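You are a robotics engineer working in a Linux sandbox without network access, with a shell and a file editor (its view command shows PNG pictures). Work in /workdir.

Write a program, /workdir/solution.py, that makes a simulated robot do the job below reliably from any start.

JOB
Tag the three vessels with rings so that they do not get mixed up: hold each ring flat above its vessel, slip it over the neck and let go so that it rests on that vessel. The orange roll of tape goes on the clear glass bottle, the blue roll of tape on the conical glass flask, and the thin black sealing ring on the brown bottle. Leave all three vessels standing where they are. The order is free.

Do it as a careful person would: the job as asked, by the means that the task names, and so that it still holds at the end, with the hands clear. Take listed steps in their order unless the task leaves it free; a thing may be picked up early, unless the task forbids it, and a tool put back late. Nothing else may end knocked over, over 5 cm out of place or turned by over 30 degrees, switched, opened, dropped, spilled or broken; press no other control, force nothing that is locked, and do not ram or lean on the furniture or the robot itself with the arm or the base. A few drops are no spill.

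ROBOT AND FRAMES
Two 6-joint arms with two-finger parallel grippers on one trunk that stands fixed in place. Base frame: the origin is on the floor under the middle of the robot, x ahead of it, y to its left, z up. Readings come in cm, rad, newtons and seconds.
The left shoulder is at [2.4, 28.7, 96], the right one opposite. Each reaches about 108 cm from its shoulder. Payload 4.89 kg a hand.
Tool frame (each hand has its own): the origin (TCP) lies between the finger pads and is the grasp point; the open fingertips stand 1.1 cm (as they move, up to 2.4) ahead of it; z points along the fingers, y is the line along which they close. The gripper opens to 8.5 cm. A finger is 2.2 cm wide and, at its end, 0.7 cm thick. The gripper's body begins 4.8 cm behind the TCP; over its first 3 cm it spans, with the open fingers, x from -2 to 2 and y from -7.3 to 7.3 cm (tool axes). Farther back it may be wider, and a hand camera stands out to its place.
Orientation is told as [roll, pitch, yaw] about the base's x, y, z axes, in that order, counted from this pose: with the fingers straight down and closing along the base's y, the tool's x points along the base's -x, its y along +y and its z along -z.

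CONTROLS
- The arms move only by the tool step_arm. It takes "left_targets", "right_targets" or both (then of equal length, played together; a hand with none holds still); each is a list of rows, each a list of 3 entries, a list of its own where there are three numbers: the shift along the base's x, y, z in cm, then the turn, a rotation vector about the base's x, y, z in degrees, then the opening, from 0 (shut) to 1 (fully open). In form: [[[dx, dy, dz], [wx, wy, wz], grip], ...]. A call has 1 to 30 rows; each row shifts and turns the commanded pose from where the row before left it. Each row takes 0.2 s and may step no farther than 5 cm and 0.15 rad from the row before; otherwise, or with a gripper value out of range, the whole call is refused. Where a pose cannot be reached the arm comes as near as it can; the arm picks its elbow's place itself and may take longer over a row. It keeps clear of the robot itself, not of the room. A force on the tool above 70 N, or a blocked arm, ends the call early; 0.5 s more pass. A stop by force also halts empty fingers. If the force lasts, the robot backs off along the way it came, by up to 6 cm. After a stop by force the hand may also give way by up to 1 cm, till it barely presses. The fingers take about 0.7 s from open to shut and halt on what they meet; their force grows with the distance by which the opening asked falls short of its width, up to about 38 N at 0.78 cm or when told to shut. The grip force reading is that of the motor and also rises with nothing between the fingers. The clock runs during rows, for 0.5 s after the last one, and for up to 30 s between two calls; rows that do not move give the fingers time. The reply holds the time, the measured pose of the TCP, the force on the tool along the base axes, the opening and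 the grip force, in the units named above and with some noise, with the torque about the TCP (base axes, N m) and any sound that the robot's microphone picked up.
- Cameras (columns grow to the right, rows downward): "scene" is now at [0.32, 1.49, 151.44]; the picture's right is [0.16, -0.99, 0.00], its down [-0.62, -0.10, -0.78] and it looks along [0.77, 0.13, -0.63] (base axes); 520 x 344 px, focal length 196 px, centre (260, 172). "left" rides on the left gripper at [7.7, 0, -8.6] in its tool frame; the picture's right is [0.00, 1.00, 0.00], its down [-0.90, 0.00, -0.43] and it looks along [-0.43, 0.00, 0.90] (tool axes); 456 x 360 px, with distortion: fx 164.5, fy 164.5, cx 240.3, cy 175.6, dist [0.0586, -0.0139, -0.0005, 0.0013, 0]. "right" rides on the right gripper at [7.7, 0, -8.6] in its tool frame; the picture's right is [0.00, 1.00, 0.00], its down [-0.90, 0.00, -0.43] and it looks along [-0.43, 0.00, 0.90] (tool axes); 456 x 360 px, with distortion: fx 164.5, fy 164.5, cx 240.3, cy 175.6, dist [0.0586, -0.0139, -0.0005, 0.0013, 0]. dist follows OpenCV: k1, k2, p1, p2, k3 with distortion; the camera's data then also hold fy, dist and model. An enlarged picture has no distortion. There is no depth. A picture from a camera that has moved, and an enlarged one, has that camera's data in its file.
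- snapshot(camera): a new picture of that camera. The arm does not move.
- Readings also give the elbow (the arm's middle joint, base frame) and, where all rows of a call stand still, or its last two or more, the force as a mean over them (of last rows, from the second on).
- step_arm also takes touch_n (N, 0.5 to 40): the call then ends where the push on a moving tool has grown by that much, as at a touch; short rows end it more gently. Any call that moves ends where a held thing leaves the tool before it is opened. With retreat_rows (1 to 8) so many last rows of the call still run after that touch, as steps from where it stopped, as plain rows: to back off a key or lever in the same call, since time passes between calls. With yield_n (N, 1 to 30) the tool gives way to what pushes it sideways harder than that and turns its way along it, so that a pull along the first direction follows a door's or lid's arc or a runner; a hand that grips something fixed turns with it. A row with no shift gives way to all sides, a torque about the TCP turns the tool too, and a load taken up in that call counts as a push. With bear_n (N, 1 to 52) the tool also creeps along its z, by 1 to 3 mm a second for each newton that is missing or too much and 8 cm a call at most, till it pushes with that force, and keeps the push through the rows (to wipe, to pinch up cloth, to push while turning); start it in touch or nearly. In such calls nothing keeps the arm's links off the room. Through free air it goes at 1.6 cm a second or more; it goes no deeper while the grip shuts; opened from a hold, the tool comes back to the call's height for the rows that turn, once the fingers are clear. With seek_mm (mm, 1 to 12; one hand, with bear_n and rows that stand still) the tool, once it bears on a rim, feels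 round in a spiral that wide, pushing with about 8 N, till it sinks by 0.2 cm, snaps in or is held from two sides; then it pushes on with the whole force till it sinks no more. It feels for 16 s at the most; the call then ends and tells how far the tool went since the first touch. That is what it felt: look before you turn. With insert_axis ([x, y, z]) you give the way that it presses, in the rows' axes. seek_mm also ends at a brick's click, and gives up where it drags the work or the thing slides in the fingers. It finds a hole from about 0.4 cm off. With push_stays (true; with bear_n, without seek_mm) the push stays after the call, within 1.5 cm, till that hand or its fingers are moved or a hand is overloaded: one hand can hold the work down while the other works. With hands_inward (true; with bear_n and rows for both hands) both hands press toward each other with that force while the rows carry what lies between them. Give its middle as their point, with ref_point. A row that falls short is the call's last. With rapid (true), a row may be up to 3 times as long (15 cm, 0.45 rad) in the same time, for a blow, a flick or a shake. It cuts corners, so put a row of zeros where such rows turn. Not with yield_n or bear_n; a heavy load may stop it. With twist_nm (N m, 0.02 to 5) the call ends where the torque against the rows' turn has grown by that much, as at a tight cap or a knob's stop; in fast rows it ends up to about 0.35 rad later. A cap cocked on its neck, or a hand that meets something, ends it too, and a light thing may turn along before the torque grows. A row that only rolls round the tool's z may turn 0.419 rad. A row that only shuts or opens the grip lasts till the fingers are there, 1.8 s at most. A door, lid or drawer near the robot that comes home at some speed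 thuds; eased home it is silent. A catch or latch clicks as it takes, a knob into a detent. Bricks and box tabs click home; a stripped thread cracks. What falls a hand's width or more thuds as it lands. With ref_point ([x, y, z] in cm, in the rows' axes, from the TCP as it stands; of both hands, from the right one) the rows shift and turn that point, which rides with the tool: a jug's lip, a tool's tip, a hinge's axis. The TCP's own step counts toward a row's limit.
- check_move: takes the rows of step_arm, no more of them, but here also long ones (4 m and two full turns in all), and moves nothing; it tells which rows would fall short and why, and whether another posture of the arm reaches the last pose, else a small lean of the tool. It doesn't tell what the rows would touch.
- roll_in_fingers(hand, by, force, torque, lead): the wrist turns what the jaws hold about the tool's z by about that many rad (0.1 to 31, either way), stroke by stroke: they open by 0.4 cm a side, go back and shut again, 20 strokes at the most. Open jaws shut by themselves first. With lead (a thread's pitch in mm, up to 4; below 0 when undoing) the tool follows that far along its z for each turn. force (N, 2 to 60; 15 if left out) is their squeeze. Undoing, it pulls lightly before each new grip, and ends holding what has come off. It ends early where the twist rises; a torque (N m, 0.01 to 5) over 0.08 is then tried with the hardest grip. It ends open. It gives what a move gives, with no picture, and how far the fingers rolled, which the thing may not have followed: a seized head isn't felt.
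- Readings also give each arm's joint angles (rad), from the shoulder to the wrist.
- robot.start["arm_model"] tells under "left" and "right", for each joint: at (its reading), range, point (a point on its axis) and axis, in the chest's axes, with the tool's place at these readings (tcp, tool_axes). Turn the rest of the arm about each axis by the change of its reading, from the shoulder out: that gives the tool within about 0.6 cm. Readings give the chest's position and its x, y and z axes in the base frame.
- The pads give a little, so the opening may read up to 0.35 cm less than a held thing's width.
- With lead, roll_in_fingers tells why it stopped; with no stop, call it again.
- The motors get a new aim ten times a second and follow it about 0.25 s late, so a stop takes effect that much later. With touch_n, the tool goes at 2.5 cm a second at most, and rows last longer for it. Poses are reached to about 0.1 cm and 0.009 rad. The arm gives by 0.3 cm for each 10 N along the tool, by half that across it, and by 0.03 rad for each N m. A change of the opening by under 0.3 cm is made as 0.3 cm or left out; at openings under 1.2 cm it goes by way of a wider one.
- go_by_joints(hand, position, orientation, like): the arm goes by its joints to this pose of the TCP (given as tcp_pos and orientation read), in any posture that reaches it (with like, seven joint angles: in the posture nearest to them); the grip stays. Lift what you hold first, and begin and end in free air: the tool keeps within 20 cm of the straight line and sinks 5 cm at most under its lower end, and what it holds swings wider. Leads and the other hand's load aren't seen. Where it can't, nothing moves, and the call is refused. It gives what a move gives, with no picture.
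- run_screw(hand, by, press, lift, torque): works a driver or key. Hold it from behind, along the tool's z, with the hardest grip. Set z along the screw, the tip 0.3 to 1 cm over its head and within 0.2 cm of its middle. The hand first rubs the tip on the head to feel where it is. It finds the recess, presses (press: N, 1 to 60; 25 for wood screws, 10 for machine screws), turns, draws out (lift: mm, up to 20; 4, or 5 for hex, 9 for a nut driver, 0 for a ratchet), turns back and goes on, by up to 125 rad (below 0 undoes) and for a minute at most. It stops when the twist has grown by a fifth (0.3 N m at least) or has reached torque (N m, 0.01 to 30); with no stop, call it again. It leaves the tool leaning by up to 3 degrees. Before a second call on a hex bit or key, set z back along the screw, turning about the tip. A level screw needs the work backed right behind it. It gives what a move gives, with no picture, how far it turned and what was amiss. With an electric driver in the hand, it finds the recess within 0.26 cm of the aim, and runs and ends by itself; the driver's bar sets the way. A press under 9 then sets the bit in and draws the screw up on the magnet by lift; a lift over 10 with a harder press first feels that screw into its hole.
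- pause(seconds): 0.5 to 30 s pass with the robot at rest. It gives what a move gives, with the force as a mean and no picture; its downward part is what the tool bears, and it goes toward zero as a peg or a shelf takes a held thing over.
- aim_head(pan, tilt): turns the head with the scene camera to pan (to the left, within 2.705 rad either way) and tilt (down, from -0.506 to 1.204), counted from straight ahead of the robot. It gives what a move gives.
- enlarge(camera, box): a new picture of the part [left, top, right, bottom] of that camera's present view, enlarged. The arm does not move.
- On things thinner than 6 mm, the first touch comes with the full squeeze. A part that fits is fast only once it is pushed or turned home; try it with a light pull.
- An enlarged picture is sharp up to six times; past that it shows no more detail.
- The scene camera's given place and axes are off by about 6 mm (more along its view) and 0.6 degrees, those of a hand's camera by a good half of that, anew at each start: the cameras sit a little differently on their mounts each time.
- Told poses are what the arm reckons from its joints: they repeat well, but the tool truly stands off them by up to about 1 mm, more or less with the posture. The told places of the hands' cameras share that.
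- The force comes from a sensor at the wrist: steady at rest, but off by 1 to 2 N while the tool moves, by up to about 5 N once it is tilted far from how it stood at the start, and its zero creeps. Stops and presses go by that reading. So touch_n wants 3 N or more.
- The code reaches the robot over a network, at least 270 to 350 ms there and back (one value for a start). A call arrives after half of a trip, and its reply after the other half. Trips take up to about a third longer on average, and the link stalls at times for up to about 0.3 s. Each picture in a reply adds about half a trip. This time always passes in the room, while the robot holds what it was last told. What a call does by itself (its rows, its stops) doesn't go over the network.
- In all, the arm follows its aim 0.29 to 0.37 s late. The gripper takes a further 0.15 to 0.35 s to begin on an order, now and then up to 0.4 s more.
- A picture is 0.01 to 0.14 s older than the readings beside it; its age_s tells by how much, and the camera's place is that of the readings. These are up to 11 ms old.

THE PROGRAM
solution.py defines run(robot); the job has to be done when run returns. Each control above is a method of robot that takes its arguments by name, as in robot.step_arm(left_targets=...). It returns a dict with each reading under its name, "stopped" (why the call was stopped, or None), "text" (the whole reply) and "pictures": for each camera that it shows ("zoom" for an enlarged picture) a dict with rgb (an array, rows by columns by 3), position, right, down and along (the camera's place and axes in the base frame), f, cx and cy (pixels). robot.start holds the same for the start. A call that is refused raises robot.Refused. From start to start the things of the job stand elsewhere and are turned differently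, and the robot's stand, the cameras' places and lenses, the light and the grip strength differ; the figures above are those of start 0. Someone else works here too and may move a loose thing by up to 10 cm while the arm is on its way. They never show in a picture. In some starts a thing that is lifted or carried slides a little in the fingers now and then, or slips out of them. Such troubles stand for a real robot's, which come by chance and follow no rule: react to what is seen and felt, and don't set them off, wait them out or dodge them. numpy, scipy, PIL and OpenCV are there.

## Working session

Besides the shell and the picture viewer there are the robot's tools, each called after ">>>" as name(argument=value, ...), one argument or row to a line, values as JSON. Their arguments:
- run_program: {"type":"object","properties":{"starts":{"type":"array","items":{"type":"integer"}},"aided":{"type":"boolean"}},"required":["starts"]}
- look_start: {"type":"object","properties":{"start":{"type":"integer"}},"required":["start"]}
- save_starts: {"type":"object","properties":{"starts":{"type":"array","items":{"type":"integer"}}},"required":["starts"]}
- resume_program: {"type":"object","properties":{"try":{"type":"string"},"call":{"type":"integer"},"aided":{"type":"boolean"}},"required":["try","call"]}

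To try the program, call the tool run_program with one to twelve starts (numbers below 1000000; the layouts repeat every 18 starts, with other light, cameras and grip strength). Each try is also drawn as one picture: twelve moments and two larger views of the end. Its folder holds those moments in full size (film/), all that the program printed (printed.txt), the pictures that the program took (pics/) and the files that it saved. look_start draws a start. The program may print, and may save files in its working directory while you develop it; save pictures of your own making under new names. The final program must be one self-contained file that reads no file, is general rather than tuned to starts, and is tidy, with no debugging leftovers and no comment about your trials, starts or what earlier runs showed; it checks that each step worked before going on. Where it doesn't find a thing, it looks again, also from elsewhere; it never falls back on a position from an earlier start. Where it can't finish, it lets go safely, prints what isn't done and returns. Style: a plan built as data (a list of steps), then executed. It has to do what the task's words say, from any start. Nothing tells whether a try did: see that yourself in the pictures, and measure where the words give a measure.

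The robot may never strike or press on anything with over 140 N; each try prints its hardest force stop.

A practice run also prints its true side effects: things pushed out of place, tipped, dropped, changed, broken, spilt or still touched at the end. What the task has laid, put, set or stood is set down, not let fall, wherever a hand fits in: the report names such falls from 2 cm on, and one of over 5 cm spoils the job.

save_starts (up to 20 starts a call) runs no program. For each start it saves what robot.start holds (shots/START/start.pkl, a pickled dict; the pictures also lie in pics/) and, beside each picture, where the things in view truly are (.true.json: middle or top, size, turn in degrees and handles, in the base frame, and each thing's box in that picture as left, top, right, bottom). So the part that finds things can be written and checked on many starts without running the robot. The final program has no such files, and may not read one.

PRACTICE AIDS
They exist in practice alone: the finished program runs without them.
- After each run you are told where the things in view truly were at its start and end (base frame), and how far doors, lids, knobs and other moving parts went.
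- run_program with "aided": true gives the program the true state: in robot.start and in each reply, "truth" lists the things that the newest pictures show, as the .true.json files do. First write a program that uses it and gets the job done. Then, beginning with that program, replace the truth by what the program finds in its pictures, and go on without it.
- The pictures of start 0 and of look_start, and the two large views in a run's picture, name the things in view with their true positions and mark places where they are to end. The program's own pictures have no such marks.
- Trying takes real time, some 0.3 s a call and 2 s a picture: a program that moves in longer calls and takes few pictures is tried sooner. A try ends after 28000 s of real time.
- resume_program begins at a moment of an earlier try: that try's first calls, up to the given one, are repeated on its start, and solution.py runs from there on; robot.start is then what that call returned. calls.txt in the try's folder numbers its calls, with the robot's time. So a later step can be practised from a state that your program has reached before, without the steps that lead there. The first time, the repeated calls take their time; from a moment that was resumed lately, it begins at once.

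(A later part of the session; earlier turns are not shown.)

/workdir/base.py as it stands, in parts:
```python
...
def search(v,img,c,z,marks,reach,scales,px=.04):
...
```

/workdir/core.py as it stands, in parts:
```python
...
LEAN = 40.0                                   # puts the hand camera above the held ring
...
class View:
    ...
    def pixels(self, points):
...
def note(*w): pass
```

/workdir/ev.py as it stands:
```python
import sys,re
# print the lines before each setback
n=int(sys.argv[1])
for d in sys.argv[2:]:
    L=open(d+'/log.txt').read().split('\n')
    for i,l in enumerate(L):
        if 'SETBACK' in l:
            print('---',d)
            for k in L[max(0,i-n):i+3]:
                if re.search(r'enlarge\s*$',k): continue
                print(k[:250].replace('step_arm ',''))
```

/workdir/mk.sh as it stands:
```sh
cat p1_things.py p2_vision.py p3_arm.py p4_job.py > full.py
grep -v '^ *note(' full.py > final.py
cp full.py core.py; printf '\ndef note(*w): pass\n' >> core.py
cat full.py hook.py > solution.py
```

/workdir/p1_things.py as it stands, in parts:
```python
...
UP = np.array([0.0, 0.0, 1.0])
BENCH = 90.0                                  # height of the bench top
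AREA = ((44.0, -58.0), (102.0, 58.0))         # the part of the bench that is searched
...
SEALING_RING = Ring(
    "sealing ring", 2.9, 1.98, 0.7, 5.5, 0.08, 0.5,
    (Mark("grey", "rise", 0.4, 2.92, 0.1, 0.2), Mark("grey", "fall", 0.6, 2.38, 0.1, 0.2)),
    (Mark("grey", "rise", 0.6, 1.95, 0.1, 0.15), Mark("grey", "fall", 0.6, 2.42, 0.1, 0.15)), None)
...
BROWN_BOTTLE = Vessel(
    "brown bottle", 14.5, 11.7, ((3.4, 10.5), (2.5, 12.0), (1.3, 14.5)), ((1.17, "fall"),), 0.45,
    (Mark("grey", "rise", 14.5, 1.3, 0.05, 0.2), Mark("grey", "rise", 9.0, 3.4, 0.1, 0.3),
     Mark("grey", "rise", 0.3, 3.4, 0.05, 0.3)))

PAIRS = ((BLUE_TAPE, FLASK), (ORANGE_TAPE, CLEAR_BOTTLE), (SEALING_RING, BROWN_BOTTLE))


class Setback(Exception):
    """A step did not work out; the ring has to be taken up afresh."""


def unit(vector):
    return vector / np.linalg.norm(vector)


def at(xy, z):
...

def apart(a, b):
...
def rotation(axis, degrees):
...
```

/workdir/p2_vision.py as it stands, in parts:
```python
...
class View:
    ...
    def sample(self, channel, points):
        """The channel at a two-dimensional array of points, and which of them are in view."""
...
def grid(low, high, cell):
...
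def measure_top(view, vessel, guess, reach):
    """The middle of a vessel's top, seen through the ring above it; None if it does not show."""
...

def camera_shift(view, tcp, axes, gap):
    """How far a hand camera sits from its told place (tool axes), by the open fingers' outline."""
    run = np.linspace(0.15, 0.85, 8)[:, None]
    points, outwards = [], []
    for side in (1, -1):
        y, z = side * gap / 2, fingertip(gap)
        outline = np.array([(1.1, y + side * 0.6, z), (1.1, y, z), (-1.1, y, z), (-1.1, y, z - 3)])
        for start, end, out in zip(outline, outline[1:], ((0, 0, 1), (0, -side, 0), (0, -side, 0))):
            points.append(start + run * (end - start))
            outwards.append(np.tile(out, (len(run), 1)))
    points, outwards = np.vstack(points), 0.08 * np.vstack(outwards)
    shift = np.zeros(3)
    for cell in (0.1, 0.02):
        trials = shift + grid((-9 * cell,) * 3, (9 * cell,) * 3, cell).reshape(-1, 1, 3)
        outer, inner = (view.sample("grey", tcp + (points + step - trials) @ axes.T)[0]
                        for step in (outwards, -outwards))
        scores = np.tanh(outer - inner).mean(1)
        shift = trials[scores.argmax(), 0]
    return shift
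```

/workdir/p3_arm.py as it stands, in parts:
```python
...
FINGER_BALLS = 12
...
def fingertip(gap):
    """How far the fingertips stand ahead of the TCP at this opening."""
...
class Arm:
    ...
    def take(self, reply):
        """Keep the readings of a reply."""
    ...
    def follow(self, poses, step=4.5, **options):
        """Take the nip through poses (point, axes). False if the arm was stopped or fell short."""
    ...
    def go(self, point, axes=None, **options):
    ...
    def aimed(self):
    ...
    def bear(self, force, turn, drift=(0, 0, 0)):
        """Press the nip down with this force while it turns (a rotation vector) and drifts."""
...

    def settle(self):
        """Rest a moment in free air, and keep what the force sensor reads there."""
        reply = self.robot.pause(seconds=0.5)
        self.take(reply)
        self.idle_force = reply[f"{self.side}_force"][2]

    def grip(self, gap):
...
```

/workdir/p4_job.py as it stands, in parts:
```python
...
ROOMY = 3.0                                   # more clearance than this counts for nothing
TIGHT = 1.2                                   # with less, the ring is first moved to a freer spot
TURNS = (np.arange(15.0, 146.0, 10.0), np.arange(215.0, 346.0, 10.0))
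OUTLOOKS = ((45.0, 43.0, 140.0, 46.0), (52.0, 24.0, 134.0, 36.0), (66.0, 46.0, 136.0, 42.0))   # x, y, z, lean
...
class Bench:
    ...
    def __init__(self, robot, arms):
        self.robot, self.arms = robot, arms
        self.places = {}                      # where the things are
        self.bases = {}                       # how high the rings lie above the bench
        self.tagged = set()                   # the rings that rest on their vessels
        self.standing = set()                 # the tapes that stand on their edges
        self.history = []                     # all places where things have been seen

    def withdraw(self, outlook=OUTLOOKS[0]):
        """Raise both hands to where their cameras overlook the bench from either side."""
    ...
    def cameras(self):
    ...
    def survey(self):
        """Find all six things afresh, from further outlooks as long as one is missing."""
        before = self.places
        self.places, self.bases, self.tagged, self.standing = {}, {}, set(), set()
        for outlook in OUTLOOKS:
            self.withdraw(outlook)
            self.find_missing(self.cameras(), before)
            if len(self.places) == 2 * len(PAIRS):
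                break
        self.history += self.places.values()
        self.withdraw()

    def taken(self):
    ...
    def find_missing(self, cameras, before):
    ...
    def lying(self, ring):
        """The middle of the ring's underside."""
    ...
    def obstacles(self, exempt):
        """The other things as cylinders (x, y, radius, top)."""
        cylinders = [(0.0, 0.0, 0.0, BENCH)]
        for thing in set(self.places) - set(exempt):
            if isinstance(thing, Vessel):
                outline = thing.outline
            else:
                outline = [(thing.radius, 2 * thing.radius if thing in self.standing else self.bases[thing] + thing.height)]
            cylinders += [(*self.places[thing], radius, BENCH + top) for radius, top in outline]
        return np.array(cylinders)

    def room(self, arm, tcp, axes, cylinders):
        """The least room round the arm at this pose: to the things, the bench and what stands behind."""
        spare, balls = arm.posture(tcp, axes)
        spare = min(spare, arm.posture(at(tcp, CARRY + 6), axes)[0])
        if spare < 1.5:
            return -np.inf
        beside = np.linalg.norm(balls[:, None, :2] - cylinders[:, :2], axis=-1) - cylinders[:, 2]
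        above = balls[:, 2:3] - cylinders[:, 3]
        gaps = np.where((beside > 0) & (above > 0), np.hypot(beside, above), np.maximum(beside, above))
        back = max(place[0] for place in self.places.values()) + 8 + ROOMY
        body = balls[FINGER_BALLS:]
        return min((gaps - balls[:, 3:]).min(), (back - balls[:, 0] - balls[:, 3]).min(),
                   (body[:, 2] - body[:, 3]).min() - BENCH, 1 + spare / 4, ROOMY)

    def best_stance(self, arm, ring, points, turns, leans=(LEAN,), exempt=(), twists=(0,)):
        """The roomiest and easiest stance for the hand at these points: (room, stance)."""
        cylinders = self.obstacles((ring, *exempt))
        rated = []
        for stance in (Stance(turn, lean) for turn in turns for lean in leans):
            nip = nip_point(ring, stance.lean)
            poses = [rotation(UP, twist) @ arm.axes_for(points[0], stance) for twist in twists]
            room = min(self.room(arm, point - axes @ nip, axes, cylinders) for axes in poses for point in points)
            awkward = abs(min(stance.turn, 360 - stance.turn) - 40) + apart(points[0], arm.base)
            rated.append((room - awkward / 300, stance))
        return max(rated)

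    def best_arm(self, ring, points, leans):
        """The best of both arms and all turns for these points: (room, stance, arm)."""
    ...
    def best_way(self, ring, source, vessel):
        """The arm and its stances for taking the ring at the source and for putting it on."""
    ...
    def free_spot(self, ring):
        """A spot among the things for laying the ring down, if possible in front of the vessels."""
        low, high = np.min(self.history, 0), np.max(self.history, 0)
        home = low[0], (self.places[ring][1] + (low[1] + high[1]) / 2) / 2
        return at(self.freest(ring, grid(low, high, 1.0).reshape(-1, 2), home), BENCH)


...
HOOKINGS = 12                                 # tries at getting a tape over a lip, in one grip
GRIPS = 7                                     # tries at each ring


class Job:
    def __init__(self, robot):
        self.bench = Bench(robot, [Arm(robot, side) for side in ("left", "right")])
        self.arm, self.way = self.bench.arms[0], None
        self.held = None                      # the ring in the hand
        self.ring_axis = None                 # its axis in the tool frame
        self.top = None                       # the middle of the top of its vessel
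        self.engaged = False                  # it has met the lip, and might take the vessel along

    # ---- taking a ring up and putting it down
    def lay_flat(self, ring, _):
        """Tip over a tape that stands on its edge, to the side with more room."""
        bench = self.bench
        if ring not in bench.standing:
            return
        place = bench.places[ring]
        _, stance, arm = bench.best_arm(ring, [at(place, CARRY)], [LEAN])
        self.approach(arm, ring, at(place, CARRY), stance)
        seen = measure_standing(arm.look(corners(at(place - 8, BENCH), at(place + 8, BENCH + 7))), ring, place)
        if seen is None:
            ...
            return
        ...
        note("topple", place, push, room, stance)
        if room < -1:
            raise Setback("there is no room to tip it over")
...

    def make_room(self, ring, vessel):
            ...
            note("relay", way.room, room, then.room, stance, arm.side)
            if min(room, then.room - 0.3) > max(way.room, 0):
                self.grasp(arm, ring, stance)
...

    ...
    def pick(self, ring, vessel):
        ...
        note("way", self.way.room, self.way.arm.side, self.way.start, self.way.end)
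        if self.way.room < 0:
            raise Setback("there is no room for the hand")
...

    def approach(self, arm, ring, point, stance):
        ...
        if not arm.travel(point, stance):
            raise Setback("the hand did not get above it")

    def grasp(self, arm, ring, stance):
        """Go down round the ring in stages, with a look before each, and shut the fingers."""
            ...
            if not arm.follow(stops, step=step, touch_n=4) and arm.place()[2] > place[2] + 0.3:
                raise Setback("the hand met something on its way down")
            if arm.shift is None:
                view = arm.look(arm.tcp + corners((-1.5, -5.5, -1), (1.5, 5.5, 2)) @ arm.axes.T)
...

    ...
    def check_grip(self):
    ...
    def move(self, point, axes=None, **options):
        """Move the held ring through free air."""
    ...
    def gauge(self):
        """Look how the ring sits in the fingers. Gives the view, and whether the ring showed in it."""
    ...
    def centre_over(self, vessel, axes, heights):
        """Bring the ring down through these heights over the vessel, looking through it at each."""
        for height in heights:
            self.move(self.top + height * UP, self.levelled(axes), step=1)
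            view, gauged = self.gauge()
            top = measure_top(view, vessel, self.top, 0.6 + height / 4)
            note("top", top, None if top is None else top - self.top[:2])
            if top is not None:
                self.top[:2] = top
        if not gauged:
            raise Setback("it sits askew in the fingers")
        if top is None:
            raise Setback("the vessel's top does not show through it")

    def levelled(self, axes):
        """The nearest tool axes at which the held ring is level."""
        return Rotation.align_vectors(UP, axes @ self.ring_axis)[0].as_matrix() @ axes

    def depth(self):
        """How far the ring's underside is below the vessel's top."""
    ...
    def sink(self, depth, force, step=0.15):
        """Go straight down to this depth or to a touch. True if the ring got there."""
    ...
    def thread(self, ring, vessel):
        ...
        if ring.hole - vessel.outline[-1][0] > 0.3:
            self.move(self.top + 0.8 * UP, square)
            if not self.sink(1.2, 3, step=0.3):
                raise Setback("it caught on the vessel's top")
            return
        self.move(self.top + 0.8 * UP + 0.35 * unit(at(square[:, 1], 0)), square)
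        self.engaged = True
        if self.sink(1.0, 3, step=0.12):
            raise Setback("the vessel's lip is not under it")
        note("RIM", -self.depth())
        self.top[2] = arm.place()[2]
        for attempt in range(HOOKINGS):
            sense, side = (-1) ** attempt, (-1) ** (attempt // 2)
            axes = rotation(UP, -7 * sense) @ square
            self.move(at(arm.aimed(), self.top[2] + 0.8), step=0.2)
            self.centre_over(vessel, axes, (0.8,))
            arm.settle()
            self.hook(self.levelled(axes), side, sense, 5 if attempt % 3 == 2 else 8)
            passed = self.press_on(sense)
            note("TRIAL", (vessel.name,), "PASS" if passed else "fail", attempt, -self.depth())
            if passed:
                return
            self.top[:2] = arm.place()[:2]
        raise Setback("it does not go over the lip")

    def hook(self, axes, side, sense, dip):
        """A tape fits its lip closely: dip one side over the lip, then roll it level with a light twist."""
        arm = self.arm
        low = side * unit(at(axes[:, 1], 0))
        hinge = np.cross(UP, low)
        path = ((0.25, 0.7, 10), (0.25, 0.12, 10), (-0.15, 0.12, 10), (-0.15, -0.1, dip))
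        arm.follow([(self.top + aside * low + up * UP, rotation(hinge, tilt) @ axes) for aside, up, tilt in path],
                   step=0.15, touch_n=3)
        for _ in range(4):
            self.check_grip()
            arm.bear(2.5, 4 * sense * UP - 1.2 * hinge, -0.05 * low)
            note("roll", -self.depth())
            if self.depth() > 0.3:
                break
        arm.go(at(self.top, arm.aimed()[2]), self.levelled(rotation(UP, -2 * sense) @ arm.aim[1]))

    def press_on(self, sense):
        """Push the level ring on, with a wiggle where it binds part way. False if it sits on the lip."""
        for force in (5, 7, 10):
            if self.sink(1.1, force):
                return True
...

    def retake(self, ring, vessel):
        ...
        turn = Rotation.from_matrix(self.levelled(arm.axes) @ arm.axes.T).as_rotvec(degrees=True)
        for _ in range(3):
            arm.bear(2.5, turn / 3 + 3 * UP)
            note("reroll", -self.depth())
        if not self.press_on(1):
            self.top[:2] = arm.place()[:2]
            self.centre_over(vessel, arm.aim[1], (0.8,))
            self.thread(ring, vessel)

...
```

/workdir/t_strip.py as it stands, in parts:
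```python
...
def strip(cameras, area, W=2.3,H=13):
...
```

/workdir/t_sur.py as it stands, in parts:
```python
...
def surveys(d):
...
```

```bash
cd /workdir && cp p4_job.py /tmp/p4_old.py && cp p2_vision.py /tmp/p2_old.py && python3 - <<'E'
import re
def sub(f,a,b):
    s=open(f).read(); assert s.count(a)==1,(f,a,s.count(a)); open(f,'w').write(s.replace(a,b))
# ---- things
sub('p1_things.py','''(SEALING_RING, BROWN_BOTTLE))
''','''(SEALING_RING, BROWN_BOTTLE))

# The bench's fixed equipment is placed by the end of its service strip, an upright rectangle.
# Counted from its foot: the strip and a lever as cylinders (x, y, radius, top), the fronts of the
# instruments, and the corners of a bare part of the bench top.
STRIP_END = np.array([(0, 2.3, 0), (0, 2.3, 13), (0, -2.3, 13), (0, -2.3, 0), (0, 2.3, 0)])
FIXTURES = np.array([(2.3, 0, 3.0, 13.0), (6.0, 0, 3.0, 13.0), (5.5, 48, 2.5, 14.0)])
INSTRUMENTS = 6.5
CLEARING = np.array([(-27.0, -22.0), (-10.0, 34.0)])
''')
# ---- vision
s=open('p2_vision.py').read(); i=s.index('def camera_shift')
s=s[:i]+'''def edge_points(path, outwards):
    """Points along the edges of a path, and for each the step out of the dark shape that it bounds."""
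    run = np.linspace(0.15, 0.85, 8)[:, None]
    points = np.vstack([start + run * (end - start) for start, end in zip(path, path[1:])])
    return points, np.repeat(outwards, len(run), 0)


def edge_scores(view, points, outwards, contrast):
    """For each row of points, how clearly the picture is lighter a step outside than inside."""
    (outer, seen), (inner, _) = (view.sample("grey", points + step) for step in (outwards, -outwards))
    return (np.tanh((outer - inner) / contrast) * seen).mean(1)


def locate_strip(cameras, area):
    """Where in the area the dark end of the service strip stands."""
    points, outwards = edge_points(STRIP_END, [(0, 1.2, 0), (0, 0, 1.2), (0, -1.2, 0), (0, 0, -1.2)])
    feet = np.insert(grid(*area, 0.5), 2, BENCH, -1).reshape(-1, 1, 3)
    scores = sum(np.max([edge_scores(view, feet + points, outwards, 0.2) for view in views], 0)
                 for views, _ in cameras)
    return feet[scores.argmax(), 0, :2]


def camera_shift(view, tcp, axes, gap):
    """How far a hand camera sits from its told place (tool axes), by the open fingers' outline."""
    y, z = gap / 2, fingertip(gap)
    finger = edge_points(np.array([(1.1, y + 0.6, z), (1.1, y, z), (-1.1, y, z), (-1.1, y, z - 3)]),
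                         [(0, 0, 0.08), (0, -0.08, 0), (0, -0.08, 0)])
    points, outwards = (np.vstack([part, part * (1, -1, 1)]) for part in finger)
    shift = np.zeros(3)
    for cell in (0.1, 0.02):
        trials = shift + grid((-9 * cell,) * 3, (9 * cell,) * 3, cell).reshape(-1, 1, 3)
        shift = trials[edge_scores(view, tcp + (points - trials) @ axes.T, outwards @ axes.T, 1.0).argmax(), 0]
    return shift


'''
open('p2_vision.py','w').write(s)
# ---- bench
f='p4_job.py'
sub(f,'''        self.history = []                     # all places where things have been seen
''','''        self.strip = None                     # the foot of the service strip
        self.bumps = []                       # (arm, place, turn) at which a hand met something
''')
sub(f,'''            self.find_missing(self.cameras(), before)
            if len(self.places) == 2 * len(PAIRS):
                break
        self.history += self.places.values()
        self.withdraw()
''','''            cameras = self.cameras()
            self.find_missing(cameras, before)
            if len(self.places) == 2 * len(PAIRS):
                break
        if self.strip is None:
            hindmost = max((place[0] for place in self.taken()), default=AREA[0][0])
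            self.strip = locate_strip(cameras, ((hindmost + 4, -40), (AREA[1][0] + 10, 40)))
            note("strip", self.strip)
        self.withdraw()
''')
sub(f,'''        cylinders = [(0.0, 0.0, 0.0, BENCH)]
        for thing in set(self.places) - set(exempt):
            if isinstance(thing, Vessel):
                outline = thing.outline
            else:
                outline = [(thing.radius, 2 * thing.radius if thing in self.standing else self.bases[thing] + thing.height)]
''','''        cylinders = list(FIXTURES + (*self.strip, 0, BENCH))
        for thing in set(self.places) - set(exempt):
            if isinstance(thing, Vessel):
                outline = thing.outline
            elif thing in self.standing:
                outline = [(thing.radius, 2 * thing.radius)]
            else:
                outline = [(thing.radius, self.bases[thing] + thing.height)]
''')
sub(f,'''        back = max(place[0] for place in self.places.values()) + 8 + ROOMY
        body = balls[FINGER_BALLS:]
        return min((gaps - balls[:, 3:]).min(), (back - balls[:, 0] - balls[:, 3]).min(),
''','''        body = balls[FINGER_BALLS:]
        return min((gaps - balls[:, 3:]).min(), self.strip[0] + INSTRUMENTS - (balls[:, 0] + balls[:, 3]).max(),
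''')
sub(f,'''to the things, the bench and what stands behind."""''','''to the things, the instruments and the bench."""''')
sub(f,'''            rated.append((room - awkward / 300, stance))
''','''            bumped = any(other is arm and apart(place, points[0]) < 3 and abs(turn - stance.turn) < 25
                         for other, place, turn in self.bumps)
            rated.append((room - awkward / 300 - ROOMY * bumped, stance))
''')
sub(f,'''        """A spot among the things for laying the ring down, if possible in front of the vessels."""
        low, high = np.min(self.history, 0), np.max(self.history, 0)
''','''        """A spot for laying the ring down, if possible in front of the vessels."""
        low, high = self.strip + CLEARING
''')
# ---- job
sub(f,'''                raise Setback("the hand met something on its way down")
''','''                self.bench.bumps.append((arm, place, stance.turn))
                raise Setback("the hand met something on its way down")
''')
sub(f,'''        for height in heights:
            self.move(self.top + height * UP, self.levelled(axes), step=1)
            view, gauged = self.gauge()
            top = measure_top(view, vessel, self.top, 0.6 + height / 4)
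            note("top", top, None if top is None else top - self.top[:2])
            if top is not None:
                self.top[:2] = top
        if not gauged:
            raise Setback("it sits askew in the fingers")
        if top is None:
            raise Setback("the vessel's top does not show through it")
''','''        for height in heights:
            for aside in PEEKS:
                guess = self.top + (*aside, 0)
                self.move(guess + height * UP, self.levelled(axes), step=1)
                view, gauged = self.gauge()
                top = measure_top(view, vessel, guess, 0.6 + height / 4)
                note("top", top, None if top is None else top - self.top[:2])
                if top is not None:
                    self.top[:2] = top
                    break
            else:
                raise Setback("the vessel's top does not show through it")
        if not gauged:
            raise Setback("it sits askew in the fingers")
''')
sub(f,'''GRIPS = 7                                     # tries at each ring
''','''GRIPS = 7                                     # tries at each ring
PEEKS = ((0, 0), (1.2, 0), (0, 1.2), (-1.2, 0), (0, -1.2))      # from where a vessel's top is looked for
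''')
sub(f,'''        self.engaged = False                  # it has met the lip, and might take the vessel along
''','''        self.engaged = False                  # it may be fast on the lip, and would take the vessel along
''')
s=open(f).read(); i=s.index('        self.move(self.top + 0.8 * UP + 0.35'); j=s.index('    def press_on')
s=s[:i]+'''        self.move(self.top + 0.8 * UP + 0.35 * unit(at(square[:, 1], 0)), square)
        if self.sink(1.0, 3, step=0.12):
            raise Setback("the vessel's lip is not under it")
        note("RIM", -self.depth())
        self.top[2] = arm.place()[2]
        self.move(at(arm.aimed(), self.top[2] + 0.8), step=0.2)
        for attempt in range(HOOKINGS):
            sense, side = (-1) ** attempt, (-1) ** (attempt // 2)
            axes = rotation(UP, -7 * sense) @ square
            self.centre_over(vessel, axes, (0.8,))
            self.hook(self.levelled(axes), side, sense)
            passed = self.press_on(sense)
            note("TRIAL", (vessel.name,), "PASS" if passed else "fail", attempt, -self.depth())
            if passed:
                return
            self.lift_off(sense)
        raise Setback("it does not go over the lip")

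    def hook(self, axes, side, sense):
        """A tape fits its lip closely: dip one side over the lip, then twist it to and fro till it drops."""
        arm = self.arm
        arm.settle()
        self.engaged = True
        low = side * unit(at(axes[:, 1], 0))
        hinge = np.cross(UP, low)
        path = ((0.25, 0.7, 10), (0.25, 0.12, 10), (-0.15, 0.12, 10), (-0.15, 0.0, 4))
        arm.follow([(self.top + aside * low + up * UP, rotation(hinge, tilt) @ axes) for aside, up, tilt in path],
                   step=0.15, touch_n=3)
        for stroke, twist in enumerate((7, -3) * 4):
            self.check_grip()
            arm.bear(2.5, twist * sense * UP - 0.3 * hinge, -0.025 * low)
            note("roll", -self.depth())
            if self.depth() > 0.29 - 0.01 * stroke:
                break
        arm.go(at(self.top, arm.aimed()[2]), self.levelled(arm.aim[1]))

    def lift_off(self, sense):
        """Lift the ring off the lip. If the vessel's weight comes along, set it back and untwist."""
        arm = self.arm
        self.top[:2] = arm.place()[:2]
        for _ in range(4):
            self.move(at(arm.aimed(), self.top[2] + 0.8), step=0.2)
            load = arm.load()
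            note("load", load)
            if load < 0.5:
                self.engaged = False
                return
            self.sink(1.0, 3)
            arm.bear(2.5, -3 * sense * UP)
        raise Setback("it is stuck on the lip")

'''+s[j:]
open(f,'w').write(s)
sub(f,'''        for _ in range(3):
            arm.bear(2.5, turn / 3 + 3 * UP)
            note("reroll", -self.depth())
        if not self.press_on(1):
            self.top[:2] = arm.place()[:2]
''','''        for twist in (7, -3) * 2:
            arm.bear(2.5, turn / 4 + twist * UP)
            note("reroll", -self.depth())
        if not self.press_on(1):
            self.lift_off(1)
''')
sub(f,'''            self.move(self.top + 0.8 * UP, square)
            if not self.sink(1.2, 3, step=0.3):
                raise Setback("it caught on the vessel's top")
''','''            self.move(self.top + 0.8 * UP, square)
            if not self.sink(1.2, 3, step=0.3):
                raise Setback("it caught on the vessel's top")
''')
sub('p3_arm.py','''    def settle(self):
        """Rest a moment in free air, and keep what the force sensor reads there."""
        reply = self.robot.pause(seconds=0.5)
        self.take(reply)
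        self.idle_force = reply[f"{self.side}_force"][2]
''','''    def load(self):
        """Rest a moment, and tell how much more weight the hand bears than when it last settled."""
        reply = self.robot.pause(seconds=0.5)
        self.take(reply)
        return self.idle_force - reply[f"{self.side}_force"][2]

    def settle(self):
        """Rest a moment in free air, and keep what the force sensor reads there."""
        self.idle_force -= self.load()
''')
E
sh mk.sh; cat lay.py; sed -n 1,8p t_lay.py
```

```text
import pickle,json,numpy as np,glob
import core
from core import *
NAMES={'polyimide tape':ORANGE_TAPE,'blue cleanroom tape':BLUE_TAPE,'vacuum centring ring':SEALING_RING,'di water bottle':CLEAR_BOTTLE,'conical flask':FLASK,'anisole bottle':BROWN_BOTTLE}
class R: pass
def load(s):
    r=R(); r.start=pickle.load(open(f'shots/{s}/start.pkl','rb')); job=Job(r)
    for f in glob.glob(f'shots/{s}/pics/*.true.json'):
        for t in json.load(open(f))['things']:
            if t['name'] in NAMES: job.bench.places[NAMES[t['name']]]=np.array(t['centre'][:2])
    return job
from lay import *
import time
for s in range(18):
    job=load(s); b=job.bench; out=[]
    b.history=list(b.places.values())
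    for ring,_ in PAIRS: b.bases[ring]=0
    for ring,vessel in PAIRS:
        w=b.best_way(ring,b.lying(ring),vessel); sp=b.free_spot(ring); w2=b.best_way(ring,sp,vessel)
```

```bash
cd /workdir && python3 - <<'E'
def sub(f,a,b):
    s=open(f).read(); assert s.count(a)==1,(f,a,s.count(a)); open(f,'w').write(s.replace(a,b))
f='p4_job.py'
sub(f,'''            raise Setback("the hand did not get above it")
''','''            raise Setback("the hand did not get above it")
        arm.settle()
''')
sub(f,'''        self.gauge()
        arm.settle()
''','''        self.gauge()
''')
sub(f,'load < 0.5','load < 0.7')
sub('lay.py','    return job','''    job.bench.strip=np.array([95. if s in(11,12) else 90.,[-5,-15,-10,-15,-5,-10,-10,-15,-10,-15,-5,-10,-10,-15,-15,-10,-10,-5][s]])
    for ring,_ in PAIRS: job.bench.bases[ring]=0
    return job''')
E
sh mk.sh; python3 t_lay.py
cat > t_mc.py <<'E'
from lay import *
import sys
rng=np.random.default_rng(int(sys.argv[1])); N=0; bad=[]; rel=0
for s in range(int(sys.argv[1]),18,2):
    job=load(s); b=job.bench
    for ring,vessel in PAIRS:
        home=b.places[ring].copy(); n=0
        while n<5:
            a=rng.uniform(0,6.283); p=home+rng.uniform(5,10)*np.array([np.cos(a),np.sin(a)])
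            c=b.obstacles([ring])
            if (np.linalg.norm(c[:,:2]-p,axis=1)-c[:,2]).min()<ring.radius+.5 or p[0]<b.strip[0]-32: continue
            n+=1; N+=1; b.places[ring]=p
            w=b.best_way(ring,b.lying(ring),vessel)
            if w.room<TIGHT:
                room,st,arm=b.best_arm(ring,[b.lying(ring)],(0,20,LEAN)); rel+=1
                if max(room,w.room)<0: bad.append((s,ring.name[:3],p.round(0).tolist(),round(w.room,1),round(room,1)))
        b.places[ring]=home
print(N,rel,len(bad),*bad,sep='\n')
E
(timeout 550 python3 t_mc.py 0 > /tmp/mc0 &  timeout 550 python3 t_mc.py 1 > /tmp/mc1; wait); cat /tmp/mc0 /tmp/mc1
```

```text
0 blu 2.8 l 325>325 [63,25 2.8] | ora 2.8 r 45>45 [63,3 2.8] | sea 2.7 r 85>45 [63,3 2.8]
1 blu 2.7 r 45>45 [63,10 2.8] | ora 2.8 r 45>45 [63,-7 2.8] | sea 1.9 l 15>45 [63,-13 2.8]
2 blu 2.8 l 45>45 [63,11 2.8] | ora 2.8 r 45>45 [65,-3 2.8] | sea 2.8 l 45>45 [63,-10 2.8]
3 blu 2.4 l 95>45 [63,-4 2.8] | ora 2.8 r 45>45 [63,11 2.8] | sea 2.0 r 45>25 [63,-23 2.7]
4 blu 2.8 l 45>35 [63,18 2.8] | ora 2.8 r 45>45 [73,-9 2.3] | sea 2.8 l 45>45 [63,2 2.8]
5 blu 2.8 r 55>35 [63,6 2.8] | ora 2.8 r 45>45 [63,-6 2.8] | sea 2.8 l 45>45 [63,-14 2.8]
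6 blu 2.8 l 45>45 [63,17 2.8] | ora 2.5 r 105>45 [74,-8 2.6] | sea 2.8 r 45>45 [67,-25 2.8]
7 blu 2.8 r 45>45 [63,1 2.8] | ora 1.5 r 275>325 [65,-2 2.8] | sea 2.7 r 85>45 [65,-32 2.7]
8 blu 2.8 l 325>325 [74,5 2.7] | ora 2.8 r 45>45 [73,4 2.1] | sea 2.8 r 45>45 [63,-24 2.8]
9 blu 2.3 r 15>95 [63,0 2.8] | ora 2.8 r 45>45 [63,2 2.8] | sea 2.8 l 45>45 [63,-15 2.8]
10 blu 2.7 l 325>325 [77,12 2.7] | ora 2.6 r 315>325 [67,20 2.1] | sea 2.7 l 305>325 [77,3 2.6]
11 blu 2.8 r 325>325 [68,11 2.8] | ora 2.8 l 325>325 [68,0 2.8] | sea 2.7 r 45>45 [68,-30 2.7]
12 blu 1.9 r 15>45 [71,3 2.7] | ora 2.8 r 45>45 [68,6 2.8] | sea 2.7 l 35>45 [68,-7 2.8]
13 blu 2.8 l 325>325 [63,7 2.8] | ora 2.8 r 45>45 [63,-13 2.8] | sea 2.7 r 45>45 [63,-22 2.8]
14 blu 2.2 l 325>325 [63,11 2.8] | ora 2.8 r 45>45 [63,-19 2.8] | sea 2.8 r 45>45 [63,-24 2.8]
15 blu 2.8 l 325>325 [69,22 2.8] | ora 2.8 r 45>45 [63,5 2.8] | sea -0.6 r 115>35 [63,5 2.8]
16 blu 2.8 r 45>45 [63,13 2.8] | ora 2.8 r 45>45 [63,-2 2.8] | sea 2.8 l 45>45 [63,-12 2.8]
17 blu 2.7 l 325>325 [74,15 2.7] | ora 2.8 r 325>325 [63,-4 2.8] | sea 2.8 r 45>45 [63,-10 2.8]
135
3
2
(10, 'sea', [84.0, -8.0], np.float64(-1.3), np.float64(-0.5))
(10, 'sea', [83.0, -8.0], np.float64(-1.1), np.float64(-0.5))
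135
17
4
(7, 'sea', [72.0, -19.0], np.float64(-1.8), np.float64(-0.6))
(7, 'sea', [70.0, -21.0], np.float64(-2.1), np.float64(-0.3))
(7, 'sea', [72.0, -20.0], np.float64(-1.7), np.float64(-0.6))
(11, 'ora', [76.0, -11.0], np.float64(-1.7), np.float64(-0.7))
```

```bash
cd /workdir && python3 - <<'E'
def sub(f,a,b):
    s=open(f).read(); assert s.count(a)==1,(f,a,s.count(a)); open(f,'w').write(s.replace(a,b))
f='p4_job.py'
sub(f,'''TURNS = (np''','''CRAMPED = -1.0                                # the least that will do, as the hand's balls are ample
TURNS = (np''')
sub(f,'- ROOMY * bumped','- 2 * ROOMY * bumped')
sub(f,'if room < -1:','if room < CRAMPED:')
sub(f,'max(way.room, 0)','max(way.room, CRAMPED)')
sub(f,'if self.way.room < 0:','if self.way.room < CRAMPED:')
E
sh mk.sh; python3 -c "import core" && cat > rep.py <<'E'
import sys,re
for d in sys.argv[1:]:
    L=open(d+'/log.txt').read().split('\n'); out=[]
    for l in L:
        if 'TRIAL' in l: m=re.search(r'TRIAL \((\w+).*?\) (\w+) (\d+)',l); out.append(m[1][:3]+('+' if m[2]=='PASS' else '-'))
        if 'SETBACK' in l: out.append('[%s %s]'%(l.split()[0],l.split('SETBACK ')[1]))
        if ' N load' in l and float(l.split()[-1])>.4: out.append('load'+l.split()[-1])
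        if 'N top None' in l: out.append('notop')
        for k in('relay','topple','REGRIP','reroll','wiggle'):
            if ' N '+k in l and (not out or out[-1]!=k): out.append(k)
    print(d[5:],L[-2].split()[0],' '.join(out))
E
```

```text
(no output)
```

>>> run_program(
  starts=[55,56,61,62,69,87],
  aided=true,
)

```text
start 55: the program ran to its end; ended at 363 s after 183 calls; force stops 0; side effects: none; picture: runs/029_start55/film.png
truly, at the start (base frame, cm): polyimide tape middle [58.1, -4.3, 90.9], turned -164.0 degrees; di water bottle middle [76.5, -31.6, 98.4], turned -18.0 degrees; blue cleanroom tape middle [59.4, 27.2, 90.9], turned 132.0 degrees; conical flask middle [82.0, -4.5, 97.2], turned -155.0 degrees; vacuum centring ring middle [78.5, -17.8, 90.3], turned -163.0 degrees; anisole bottle middle [76.7, 15.6, 97.2], turned -63.0 degrees
truly, at the end (base frame, cm): polyimide tape middle [76.5, -31.5, 104.2], turned 144.0 degrees; di water bottle middle [76.5, -31.6, 98.4], turned -18.0 degrees; blue cleanroom tape middle [82.1, -4.6, 100.8], turned 114.0 degrees; conical flask middle [82.1, -4.6, 97.2], turned -156.0 degrees; vacuum centring ring middle [76.7, 15.7, 102.0], turned -98.0 degrees; anisole bottle middle [76.7, 15.6, 97.2], turned -63.0 degrees
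truly, parts that move: bonder logbook cover turns from 0 (shut) to 175 (open) degrees: -0 at the start, -0 to -0 on the way, -0 at the end; wire bonder bond lever turns from 0 (shut) to 50 (open) degrees: -0 at the start, -0 to -0 on the way, -0 at the end; wire bonder clamp turns from 0 (shut) to 60 (open) degrees: 0 at the start, 0 to 0 on the way, 0 at the end; microscope objective turret turns from 0 (shut) to 240 (open) degrees: 0 at the start, 0 to 0 on the way, 0 at the end
Setback with the blue tape: it is no longer where it was.
Setback with the orange tape: it is not in the fingers.

start 56: the program ran to its end; ended at 406 s after 228 calls; force stops 0; side effects: none; picture: runs/029_start56/film.png
truly, at the start (base frame, cm): polyimide tape middle [62.4, -6.4, 90.9], turned -145.0 degrees; di water bottle middle [80.4, -32.6, 98.4], turned 27.0 degrees; blue cleanroom tape middle [65.1, 12.6, 90.9], turned 159.0 degrees; conical flask middle [77.5, 6.6, 97.2], turned -164.0 degrees; vacuum centring ring middle [61.1, -16.4, 90.3], turned -40.0 degrees; anisole bottle middle [63.1, 27.4, 97.2], turned 5.0 degrees
truly, at the end (base frame, cm): polyimide tape middle [80.5, -32.7, 104.2], turned -172.0 degrees; di water bottle middle [80.4, -32.6, 98.4], turned 28.0 degrees; blue cleanroom tape middle [77.5, 6.6, 100.9], turned 170.0 degrees; conical flask middle [77.5, 6.6, 97.2], turned -163.0 degrees; vacuum centring ring middle [63.1, 27.5, 102.0], turned 34.0 degrees; anisole bottle middle [63.1, 27.4, 97.2], turned 5.0 degrees
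truly, parts that move: bonder logbook cover turns from 0 (shut) to 175 (open) degrees: -0 at the start, -0 to -0 on the way, -0 at the end; wire bonder bond lever turns from 0 (shut) to 50 (open) degrees: -0 at the start, -0 to -0 on the way, -0 at the end; wire bonder clamp turns from 0 (shut) to 60 (open) degrees: 0 at the start, 0 to 0 on the way, 0 at the end; microscope objective turret turns from 0 (shut) to 240 (open) degrees: 0 at the start, 0 to 0 on the way, 0 at the end
Setback with the blue tape: it is no longer where it was.
Setback with the orange tape: it is not in the fingers.
Setback with the sealing ring: it is not in the fingers.
Setback with the orange tape: it is not in the fingers.

start 61: the program ran to its end; ended at 283 s after 152 calls; force stops 0; side effects: seal n2 tipped; seal n2 was dropped, not set down; picture: runs/029_start61/film.png
truly, at the start (base frame, cm): polyimide tape middle [81.0, -11.7, 90.9], turned -77.0 degrees; di water bottle middle [78.0, -24.1, 98.4], turned 66.0 degrees; blue cleanroom tape middle [59.0, 10.2, 90.9], turned -18.0 degrees; conical flask middle [62.6, -17.0, 97.2], turned -94.0 degrees; vacuum centring ring middle [66.2, -26.8, 90.3], turned -82.0 degrees; anisole bottle middle [73.9, 12.7, 97.2], turned 153.0 degrees
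truly, at the end (base frame, cm): polyimide tape middle [78.0, -24.0, 104.2], turned -45.0 degrees; di water bottle middle [78.0, -24.1, 98.4], turned 66.0 degrees; blue cleanroom tape middle [62.7, -17.0, 100.8], turned -41.0 degrees; conical flask middle [62.6, -17.0, 97.2], turned -86.0 degrees; vacuum centring ring middle [86.6, -24.5, 92.6], turned 142.0 degrees; anisole bottle middle [73.9, 12.7, 97.2], turned 153.0 degrees
truly, parts that move: bonder logbook cover turns from 0 (shut) to 175 (open) degrees: -0 at the start, -0 to -0 on the way, -0 at the end; wire bonder bond lever turns from 0 (shut) to 50 (open) degrees: -0 at the start, -0 to -0 on the way, -0 at the end; wire bonder clamp turns from 0 (shut) to 60 (open) degrees: 0 at the start, 0 to 0 on the way, 0 at the end
Setback with the sealing ring: it is not in the fingers.
Not done: the sealing ring is not on the brown bottle.

start 62: the program ran to its end; ended at 287 s after 152 calls; force stops 0; side effects: none; picture: runs/029_start62/film.png
truly, at the start (base frame, cm): polyimide tape middle [58.8, -1.5, 90.9], turned 100.0 degrees; di water bottle middle [75.8, -31.4, 98.4], turned -169.0 degrees; blue cleanroom tape middle [66.5, 24.2, 90.9], turned -175.0 degrees; conical flask middle [72.0, -11.5, 97.2], turned 160.0 degrees; vacuum centring ring middle [61.7, -15.3, 90.3], turned -169.0 degrees; anisole bottle middle [61.4, 12.4, 97.2], turned -106.0 degrees
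truly, at the end (base frame, cm): polyimide tape middle [75.8, -31.4, 104.2], turned 72.0 degrees; di water bottle middle [75.8, -31.4, 98.4], turned -169.0 degrees; blue cleanroom tape middle [72.0, -11.5, 100.8], turned 158.0 degrees; conical flask middle [72.0, -11.5, 97.2], turned 159.0 degrees; vacuum centring ring middle [61.5, 12.4, 102.0], turned -166.0 degrees; anisole bottle middle [61.4, 12.4, 97.2], turned -106.0 degrees
truly, parts that move: bonder logbook cover turns from 0 (shut) to 175 (open) degrees: -0 at the start, -0 to -0 on the way, -0 at the end; wire bonder bond lever turns from 0 (shut) to 50 (open) degrees: -0 at the start, -0 to -0 on the way, -0 at the end; microscope objective turret turns from 0 (shut) to 240 (open) degrees: 0 at the start, 0 to 0 on the way, 0 at the end
Setback with the orange tape: it is no longer where it was.

start 69: the program ran to its end; ended at 326 s after 164 calls; force stops 0; side effects: none; picture: runs/029_start69/film.png
truly, at the start (base frame, cm): polyimide tape middle [60.1, 10.5, 90.9], turned 95.0 degrees; di water bottle middle [65.9, -22.5, 98.4], turned -68.0 degrees; blue cleanroom tape middle [78.5, 22.7, 90.9], turned 158.0 degrees; conical flask middle [75.7, -4.0, 97.2], turned 57.0 degrees; vacuum centring ring middle [75.3, -15.7, 90.3], turned -82.0 degrees; anisole bottle middle [79.7, 11.9, 97.2], turned -52.0 degrees
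truly, at the end (base frame, cm): polyimide tape middle [65.9, -22.6, 104.2], turned 60.0 degrees; di water bottle middle [65.9, -22.5, 98.4], turned -68.0 degrees; blue cleanroom tape middle [75.8, -4.0, 100.8], turned 136.0 degrees; conical flask middle [75.8, -4.0, 97.2], turned 61.0 degrees; vacuum centring ring middle [79.6, 11.9, 102.0], turned 18.0 degrees; anisole bottle middle [79.7, 11.9, 97.2], turned -52.0 degrees
truly, parts that move: wire bonder bond lever turns from 0 (shut) to 50 (open) degrees: -0 at the start, -0 to -0 on the way, -0 at the end; bonder logbook cover turns from 0 (shut) to 175 (open) degrees: -0 at the start, -0 to -0 on the way, -0 at the end; wire bonder clamp turns from 0 (shut) to 60 (open) degrees: 0 at the start, 0 to 0 on the way, 0 at the end

start 87: the program ran to its end; ended at 368 s after 190 calls; force stops 0; side effects: none; picture: runs/029_start87/film.png
truly, at the start (base frame, cm): polyimide tape middle [60.1, 10.5, 90.9], turned 95.0 degrees; di water bottle middle [65.9, -22.5, 98.4], turned -68.0 degrees; blue cleanroom tape middle [78.5, 22.7, 90.9], turned 158.0 degrees; conical flask middle [75.7, -4.0, 97.2], turned 57.0 degrees; vacuum centring ring middle [75.3, -15.7, 90.3], turned -82.0 degrees; anisole bottle middle [79.7, 11.9, 97.2], turned -52.0 degrees
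truly, at the end (base frame, cm): polyimide tape middle [66.0, -22.6, 104.2], turned 62.0 degrees; di water bottle middle [65.9, -22.5, 98.4], turned -68.0 degrees; blue cleanroom tape middle [75.6, -3.9, 100.9], turned 155.0 degrees; conical flask middle [75.6, -3.8, 97.2], turned 63.0 degrees; vacuum centring ring middle [79.7, 11.9, 102.0], turned 27.0 degrees; anisole bottle middle [79.7, 11.9, 97.2], turned -52.0 degrees
truly, parts that move: wire bonder bond lever turns from 0 (shut) to 50 (open) degrees: -0 at the start, -0 to -0 on the way, -0 at the end; bonder logbook cover turns from 0 (shut) to 175 (open) degrees: -0 at the start, -0 to -0 on the way, -0 at the end; wire bonder clamp turns from 0 (shut) to 60 (open) degrees: 0 at the start, 0 to 0 on the way, 0 at the end
Setback with the orange tape: it is not in the fingers.
```

```bash
cd /workdir && python3 rep.py runs/029*; python3 ev.py 8 runs/029_start61 | cut -c1-220; grep -A60 SETBACK runs/029_start61/log.txt | grep "found seal\|seal " | cut -c1-200; python3 - <<'E'
from t_sur import *
S=list(surveys('runs/029_start61'))
rows=[]
for t,cams,T in S[-3:]:
    row=[]
    for vs,_ in cams:
        v=vs[0]; p=v.pixels(np.array(T['seal'][:3])); im=np.asarray(v.picture['rgb'])
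        row.append(cv2.resize(cv2.getRectSubPix(im,(100,100),tuple(map(float,p))),(300,300),interpolation=cv2.INTER_CUBIC))
    rows.append(np.hstack(row)); print(t,T['seal'])
cv2.imwrite('/tmp/m.png',np.vstack(rows)[...,::-1])
E
```

```text
029_start55 359.0 [40.8 blue tape it is no longer where it was] [85.3 orange tape it is not in the fingers] wiggle con+ cle+
029_start56 402.9 [46.3 blue tape it is no longer where it was] [97.0 orange tape it is not in the fingers] REGRIP [143.6 sealing ring it is not in the fingers] wiggle con+ [263.2 orange tape it is not in the fingers] cle+
029_start61 283.2 wiggle con+ cle+ [232.1 sealing ring it is not in the fingers]
029_start62 283.1 con+ [120.8 orange tape it is no longer where it was] cle+
029_start69 322.7 con+ cle+ relay REGRIP
029_start87 364.7 con+ [127.4 orange tape it is not in the fingers] relay REGRIP cle+
--- runs/029_start61
 227.8 N top [73.99 12.85] [0.23 -0.32]
 230.1 C116 r3 [73.93, 12.65, 108.89] [0.0, 0.693, -1.968] F[3.0, 0.1, 0.5] g5.88 | seal 73.9 12.8 107 -86 0  
 230.1 C117 enlarge | seal 73.9 12.9 107 -86 0  
 230.1 N face 0.77 1.02
 230.1 N gauge [-1.36 0.02 2.10] [0.00 0.00]
 230.1 N mouth 0.83 0.98
 230.1 N top [73.97 12.87] [-0.02 0.02]
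 232.1 C118 r2 [73.88, 12.65, 107.7] [0.0, 0.693, -1.968] F[2.7, 0.0, 1.0] g4.20 | seal 70.9 -2.4 94 -110 71 STOP stopped in row 2 (right hand): the held thing left the tool; the commanded pose is now the measured one 
 232.1 N SETBACK sealing ring it is not in the fingers
 233.5 C119 pause | seal 86.6 -24.5 92.6 142 90  
 235.6 C120 r2 [73.88, 12.65, 107.71] [0.0, 0.693, -1.968] F[2.8, 0.6, 1.0] g8.52   
 233.5 C119 pause | seal 86.6 -24.5 92.6 142 90  
 243.9 N found sealing ring [99.89 -43.74] 0.27 0.00 (0.27 0.20 0.18)
 257.8 N found sealing ring [99.91 -43.67] 0.30 0.00 (0.30 0.19 0.17)
 272.1 N found sealing ring [99.67 -43.84] 0.26 0.00 (0.26 0.20 0.20)
243.9 (86.6, -24.5, 92.6, 142.0, 90)
257.8 (86.6, -24.5, 92.6, 142.0, 90)
272.1 (86.6, -24.5, 92.6, 142.0, 90)
```

View /tmp/m.png

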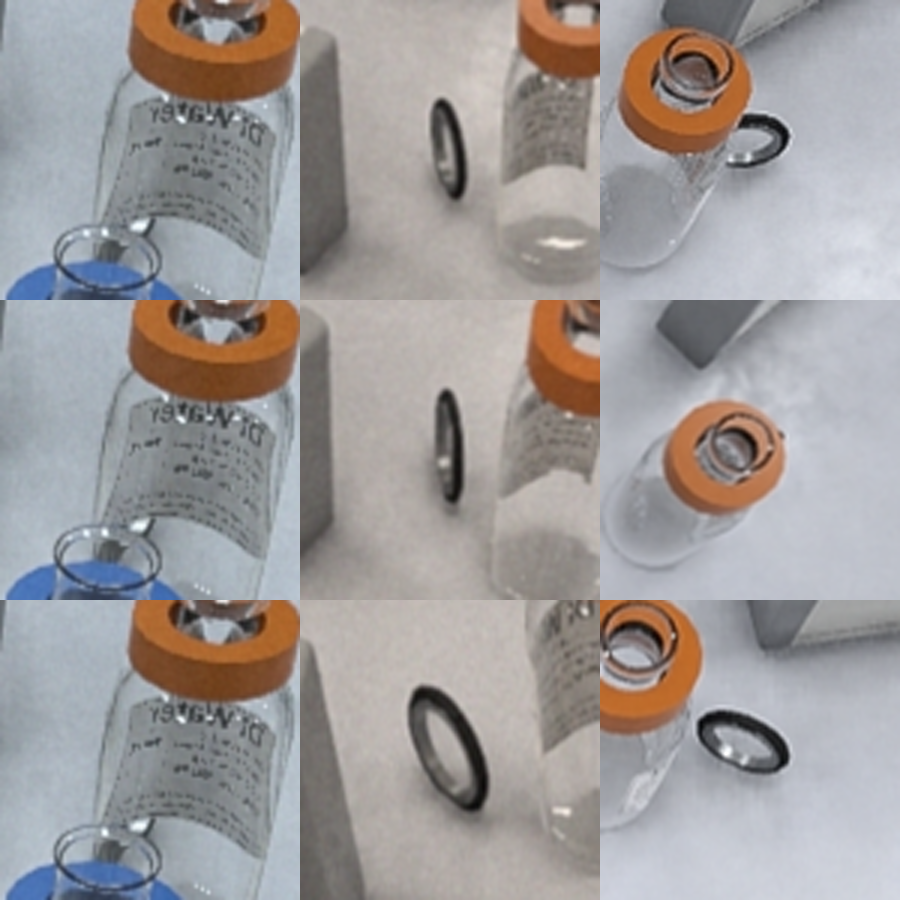

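```bash
cd /workdir && cat > slips.py <<'E'
import re,glob,sys,os
n=0
for d in sorted(sys.argv[1:]):
    if not os.path.exists(d+'/log.txt'): continue
    L=open(d+'/log.txt').read().split('\n'); T={}; H=[]; n+=1
    for l in L:
        if '|' in l:
            for p in l.split('|')[1].split('STOP')[0].split('[')[0].split(';'):
                w=p.split()
                if len(w)>=4: T[w[0]]=[float(x) for x in w[1:6]]
        H.append(dict(T))
    for i,l in enumerate(L):
        if 'left the tool' in l:
            m=re.search(r'\[([-\d.]+), ([-\d.]+), ([-\d.]+)\]',l)
            j=next((k for k in range(i,len(L)) if 'SETBACK' in L[k]),None)
            if j is None: continue
            r={'blue':'blu','orange':'org','sealing':'seal'}.get(L[j].split('SETBACK ')[1].split()[0])
            if not r: continue
            k=next((k for k in range(j,len(L)) if ' N found' in L[k]),len(L)-1)
            e=H[k][r]; h=[float(x) for x in m.groups()]
            print(d[5:],r,'t',l.split()[0],re.search(r'step_arm (\w+)',l)[1],re.search(r'row (\d+)',l)[1],'at %.0f %.0f %.1f'%tuple(h),'-> %.0f %.0f %.1f tilt %d'%(*e[:3],e[4]),'rolled %.0f'%((e[0]-h[0])**2+(e[1]-h[1])**2)**.5)
print(n)
E
python3 slips.py runs/01[2-9]* runs/02[0-369]*
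```

```text
019_start38 blu t 52.4 l10 8 at 65 13 105.7 -> 65 13 90.9 tilt 0 rolled 1
019_start39 blu t 51.1 l10 5 at 63 20 101.0 -> 63 20 90.9 tilt 0 rolled 0
019_start39 seal t 191.6 r12 12 at 74 20 103.4 -> 81 19 90.5 tilt 178 rolled 7
019_start39 blu t 235.0 l10 10 at 63 20 111.0 -> 63 20 90.9 tilt 0 rolled 0
019_start40 blu t 54.3 l10 10 at 80 22 109.5 -> 80 24 90.9 tilt 0 rolled 2
019_start40 blu t 255.0 l10 6 at 79 24 102.9 -> 80 24 90.9 tilt 0 rolled 1
023_start46 org t 90.6 r10 10 at 65 21 111.3 -> 65 13 91.1 tilt 178 rolled 8
023_start47 blu t 52.4 r10 5 at 69 12 101.0 -> 69 13 90.9 tilt 0 rolled 0
023_start47 seal t 175.9 r10 1 at 71 -33 111.3 -> 71 -38 90.4 tilt 180 rolled 5
023_start47 blu t 224.7 r10 6 at 69 13 102.4 -> 69 13 90.9 tilt 0 rolled 0
023_start53 org t 130.6 r10 5 at 66 -10 101.4 -> 65 -13 90.9 tilt 0 rolled 3
023_start53 seal t 182.7 r10 10 at 59 -21 110.9 -> 46 -55 0.3 tilt 180 rolled 36
026_start87 seal t 278.4 l10 6 at 59 -8 103.0 -> 59 -8 90.3 tilt 0 rolled 0
029_start55 org t 85.3 r10 5 at 58 -4 101.3 -> 58 -4 90.9 tilt 0 rolled 0
029_start56 org t 97.0 r10 6 at 62 -6 103.3 -> 63 -6 90.9 tilt 0 rolled 1
029_start56 seal t 143.6 r10 5 at 61 -17 101.5 -> 60 -17 90.3 tilt 0 rolled 0
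029_start56 org t 263.2 r10 6 at 63 -6 102.3 -> 63 -6 90.9 tilt 0 rolled 0
029_start61 seal t 232.1 r2 2 at 74 13 107.7 -> 87 -24 92.6 tilt 90 rolled 39
029_start87 org t 127.4 r10 5 at 60 10 100.9 -> 60 11 90.9 tilt 0 rolled 0
43
```

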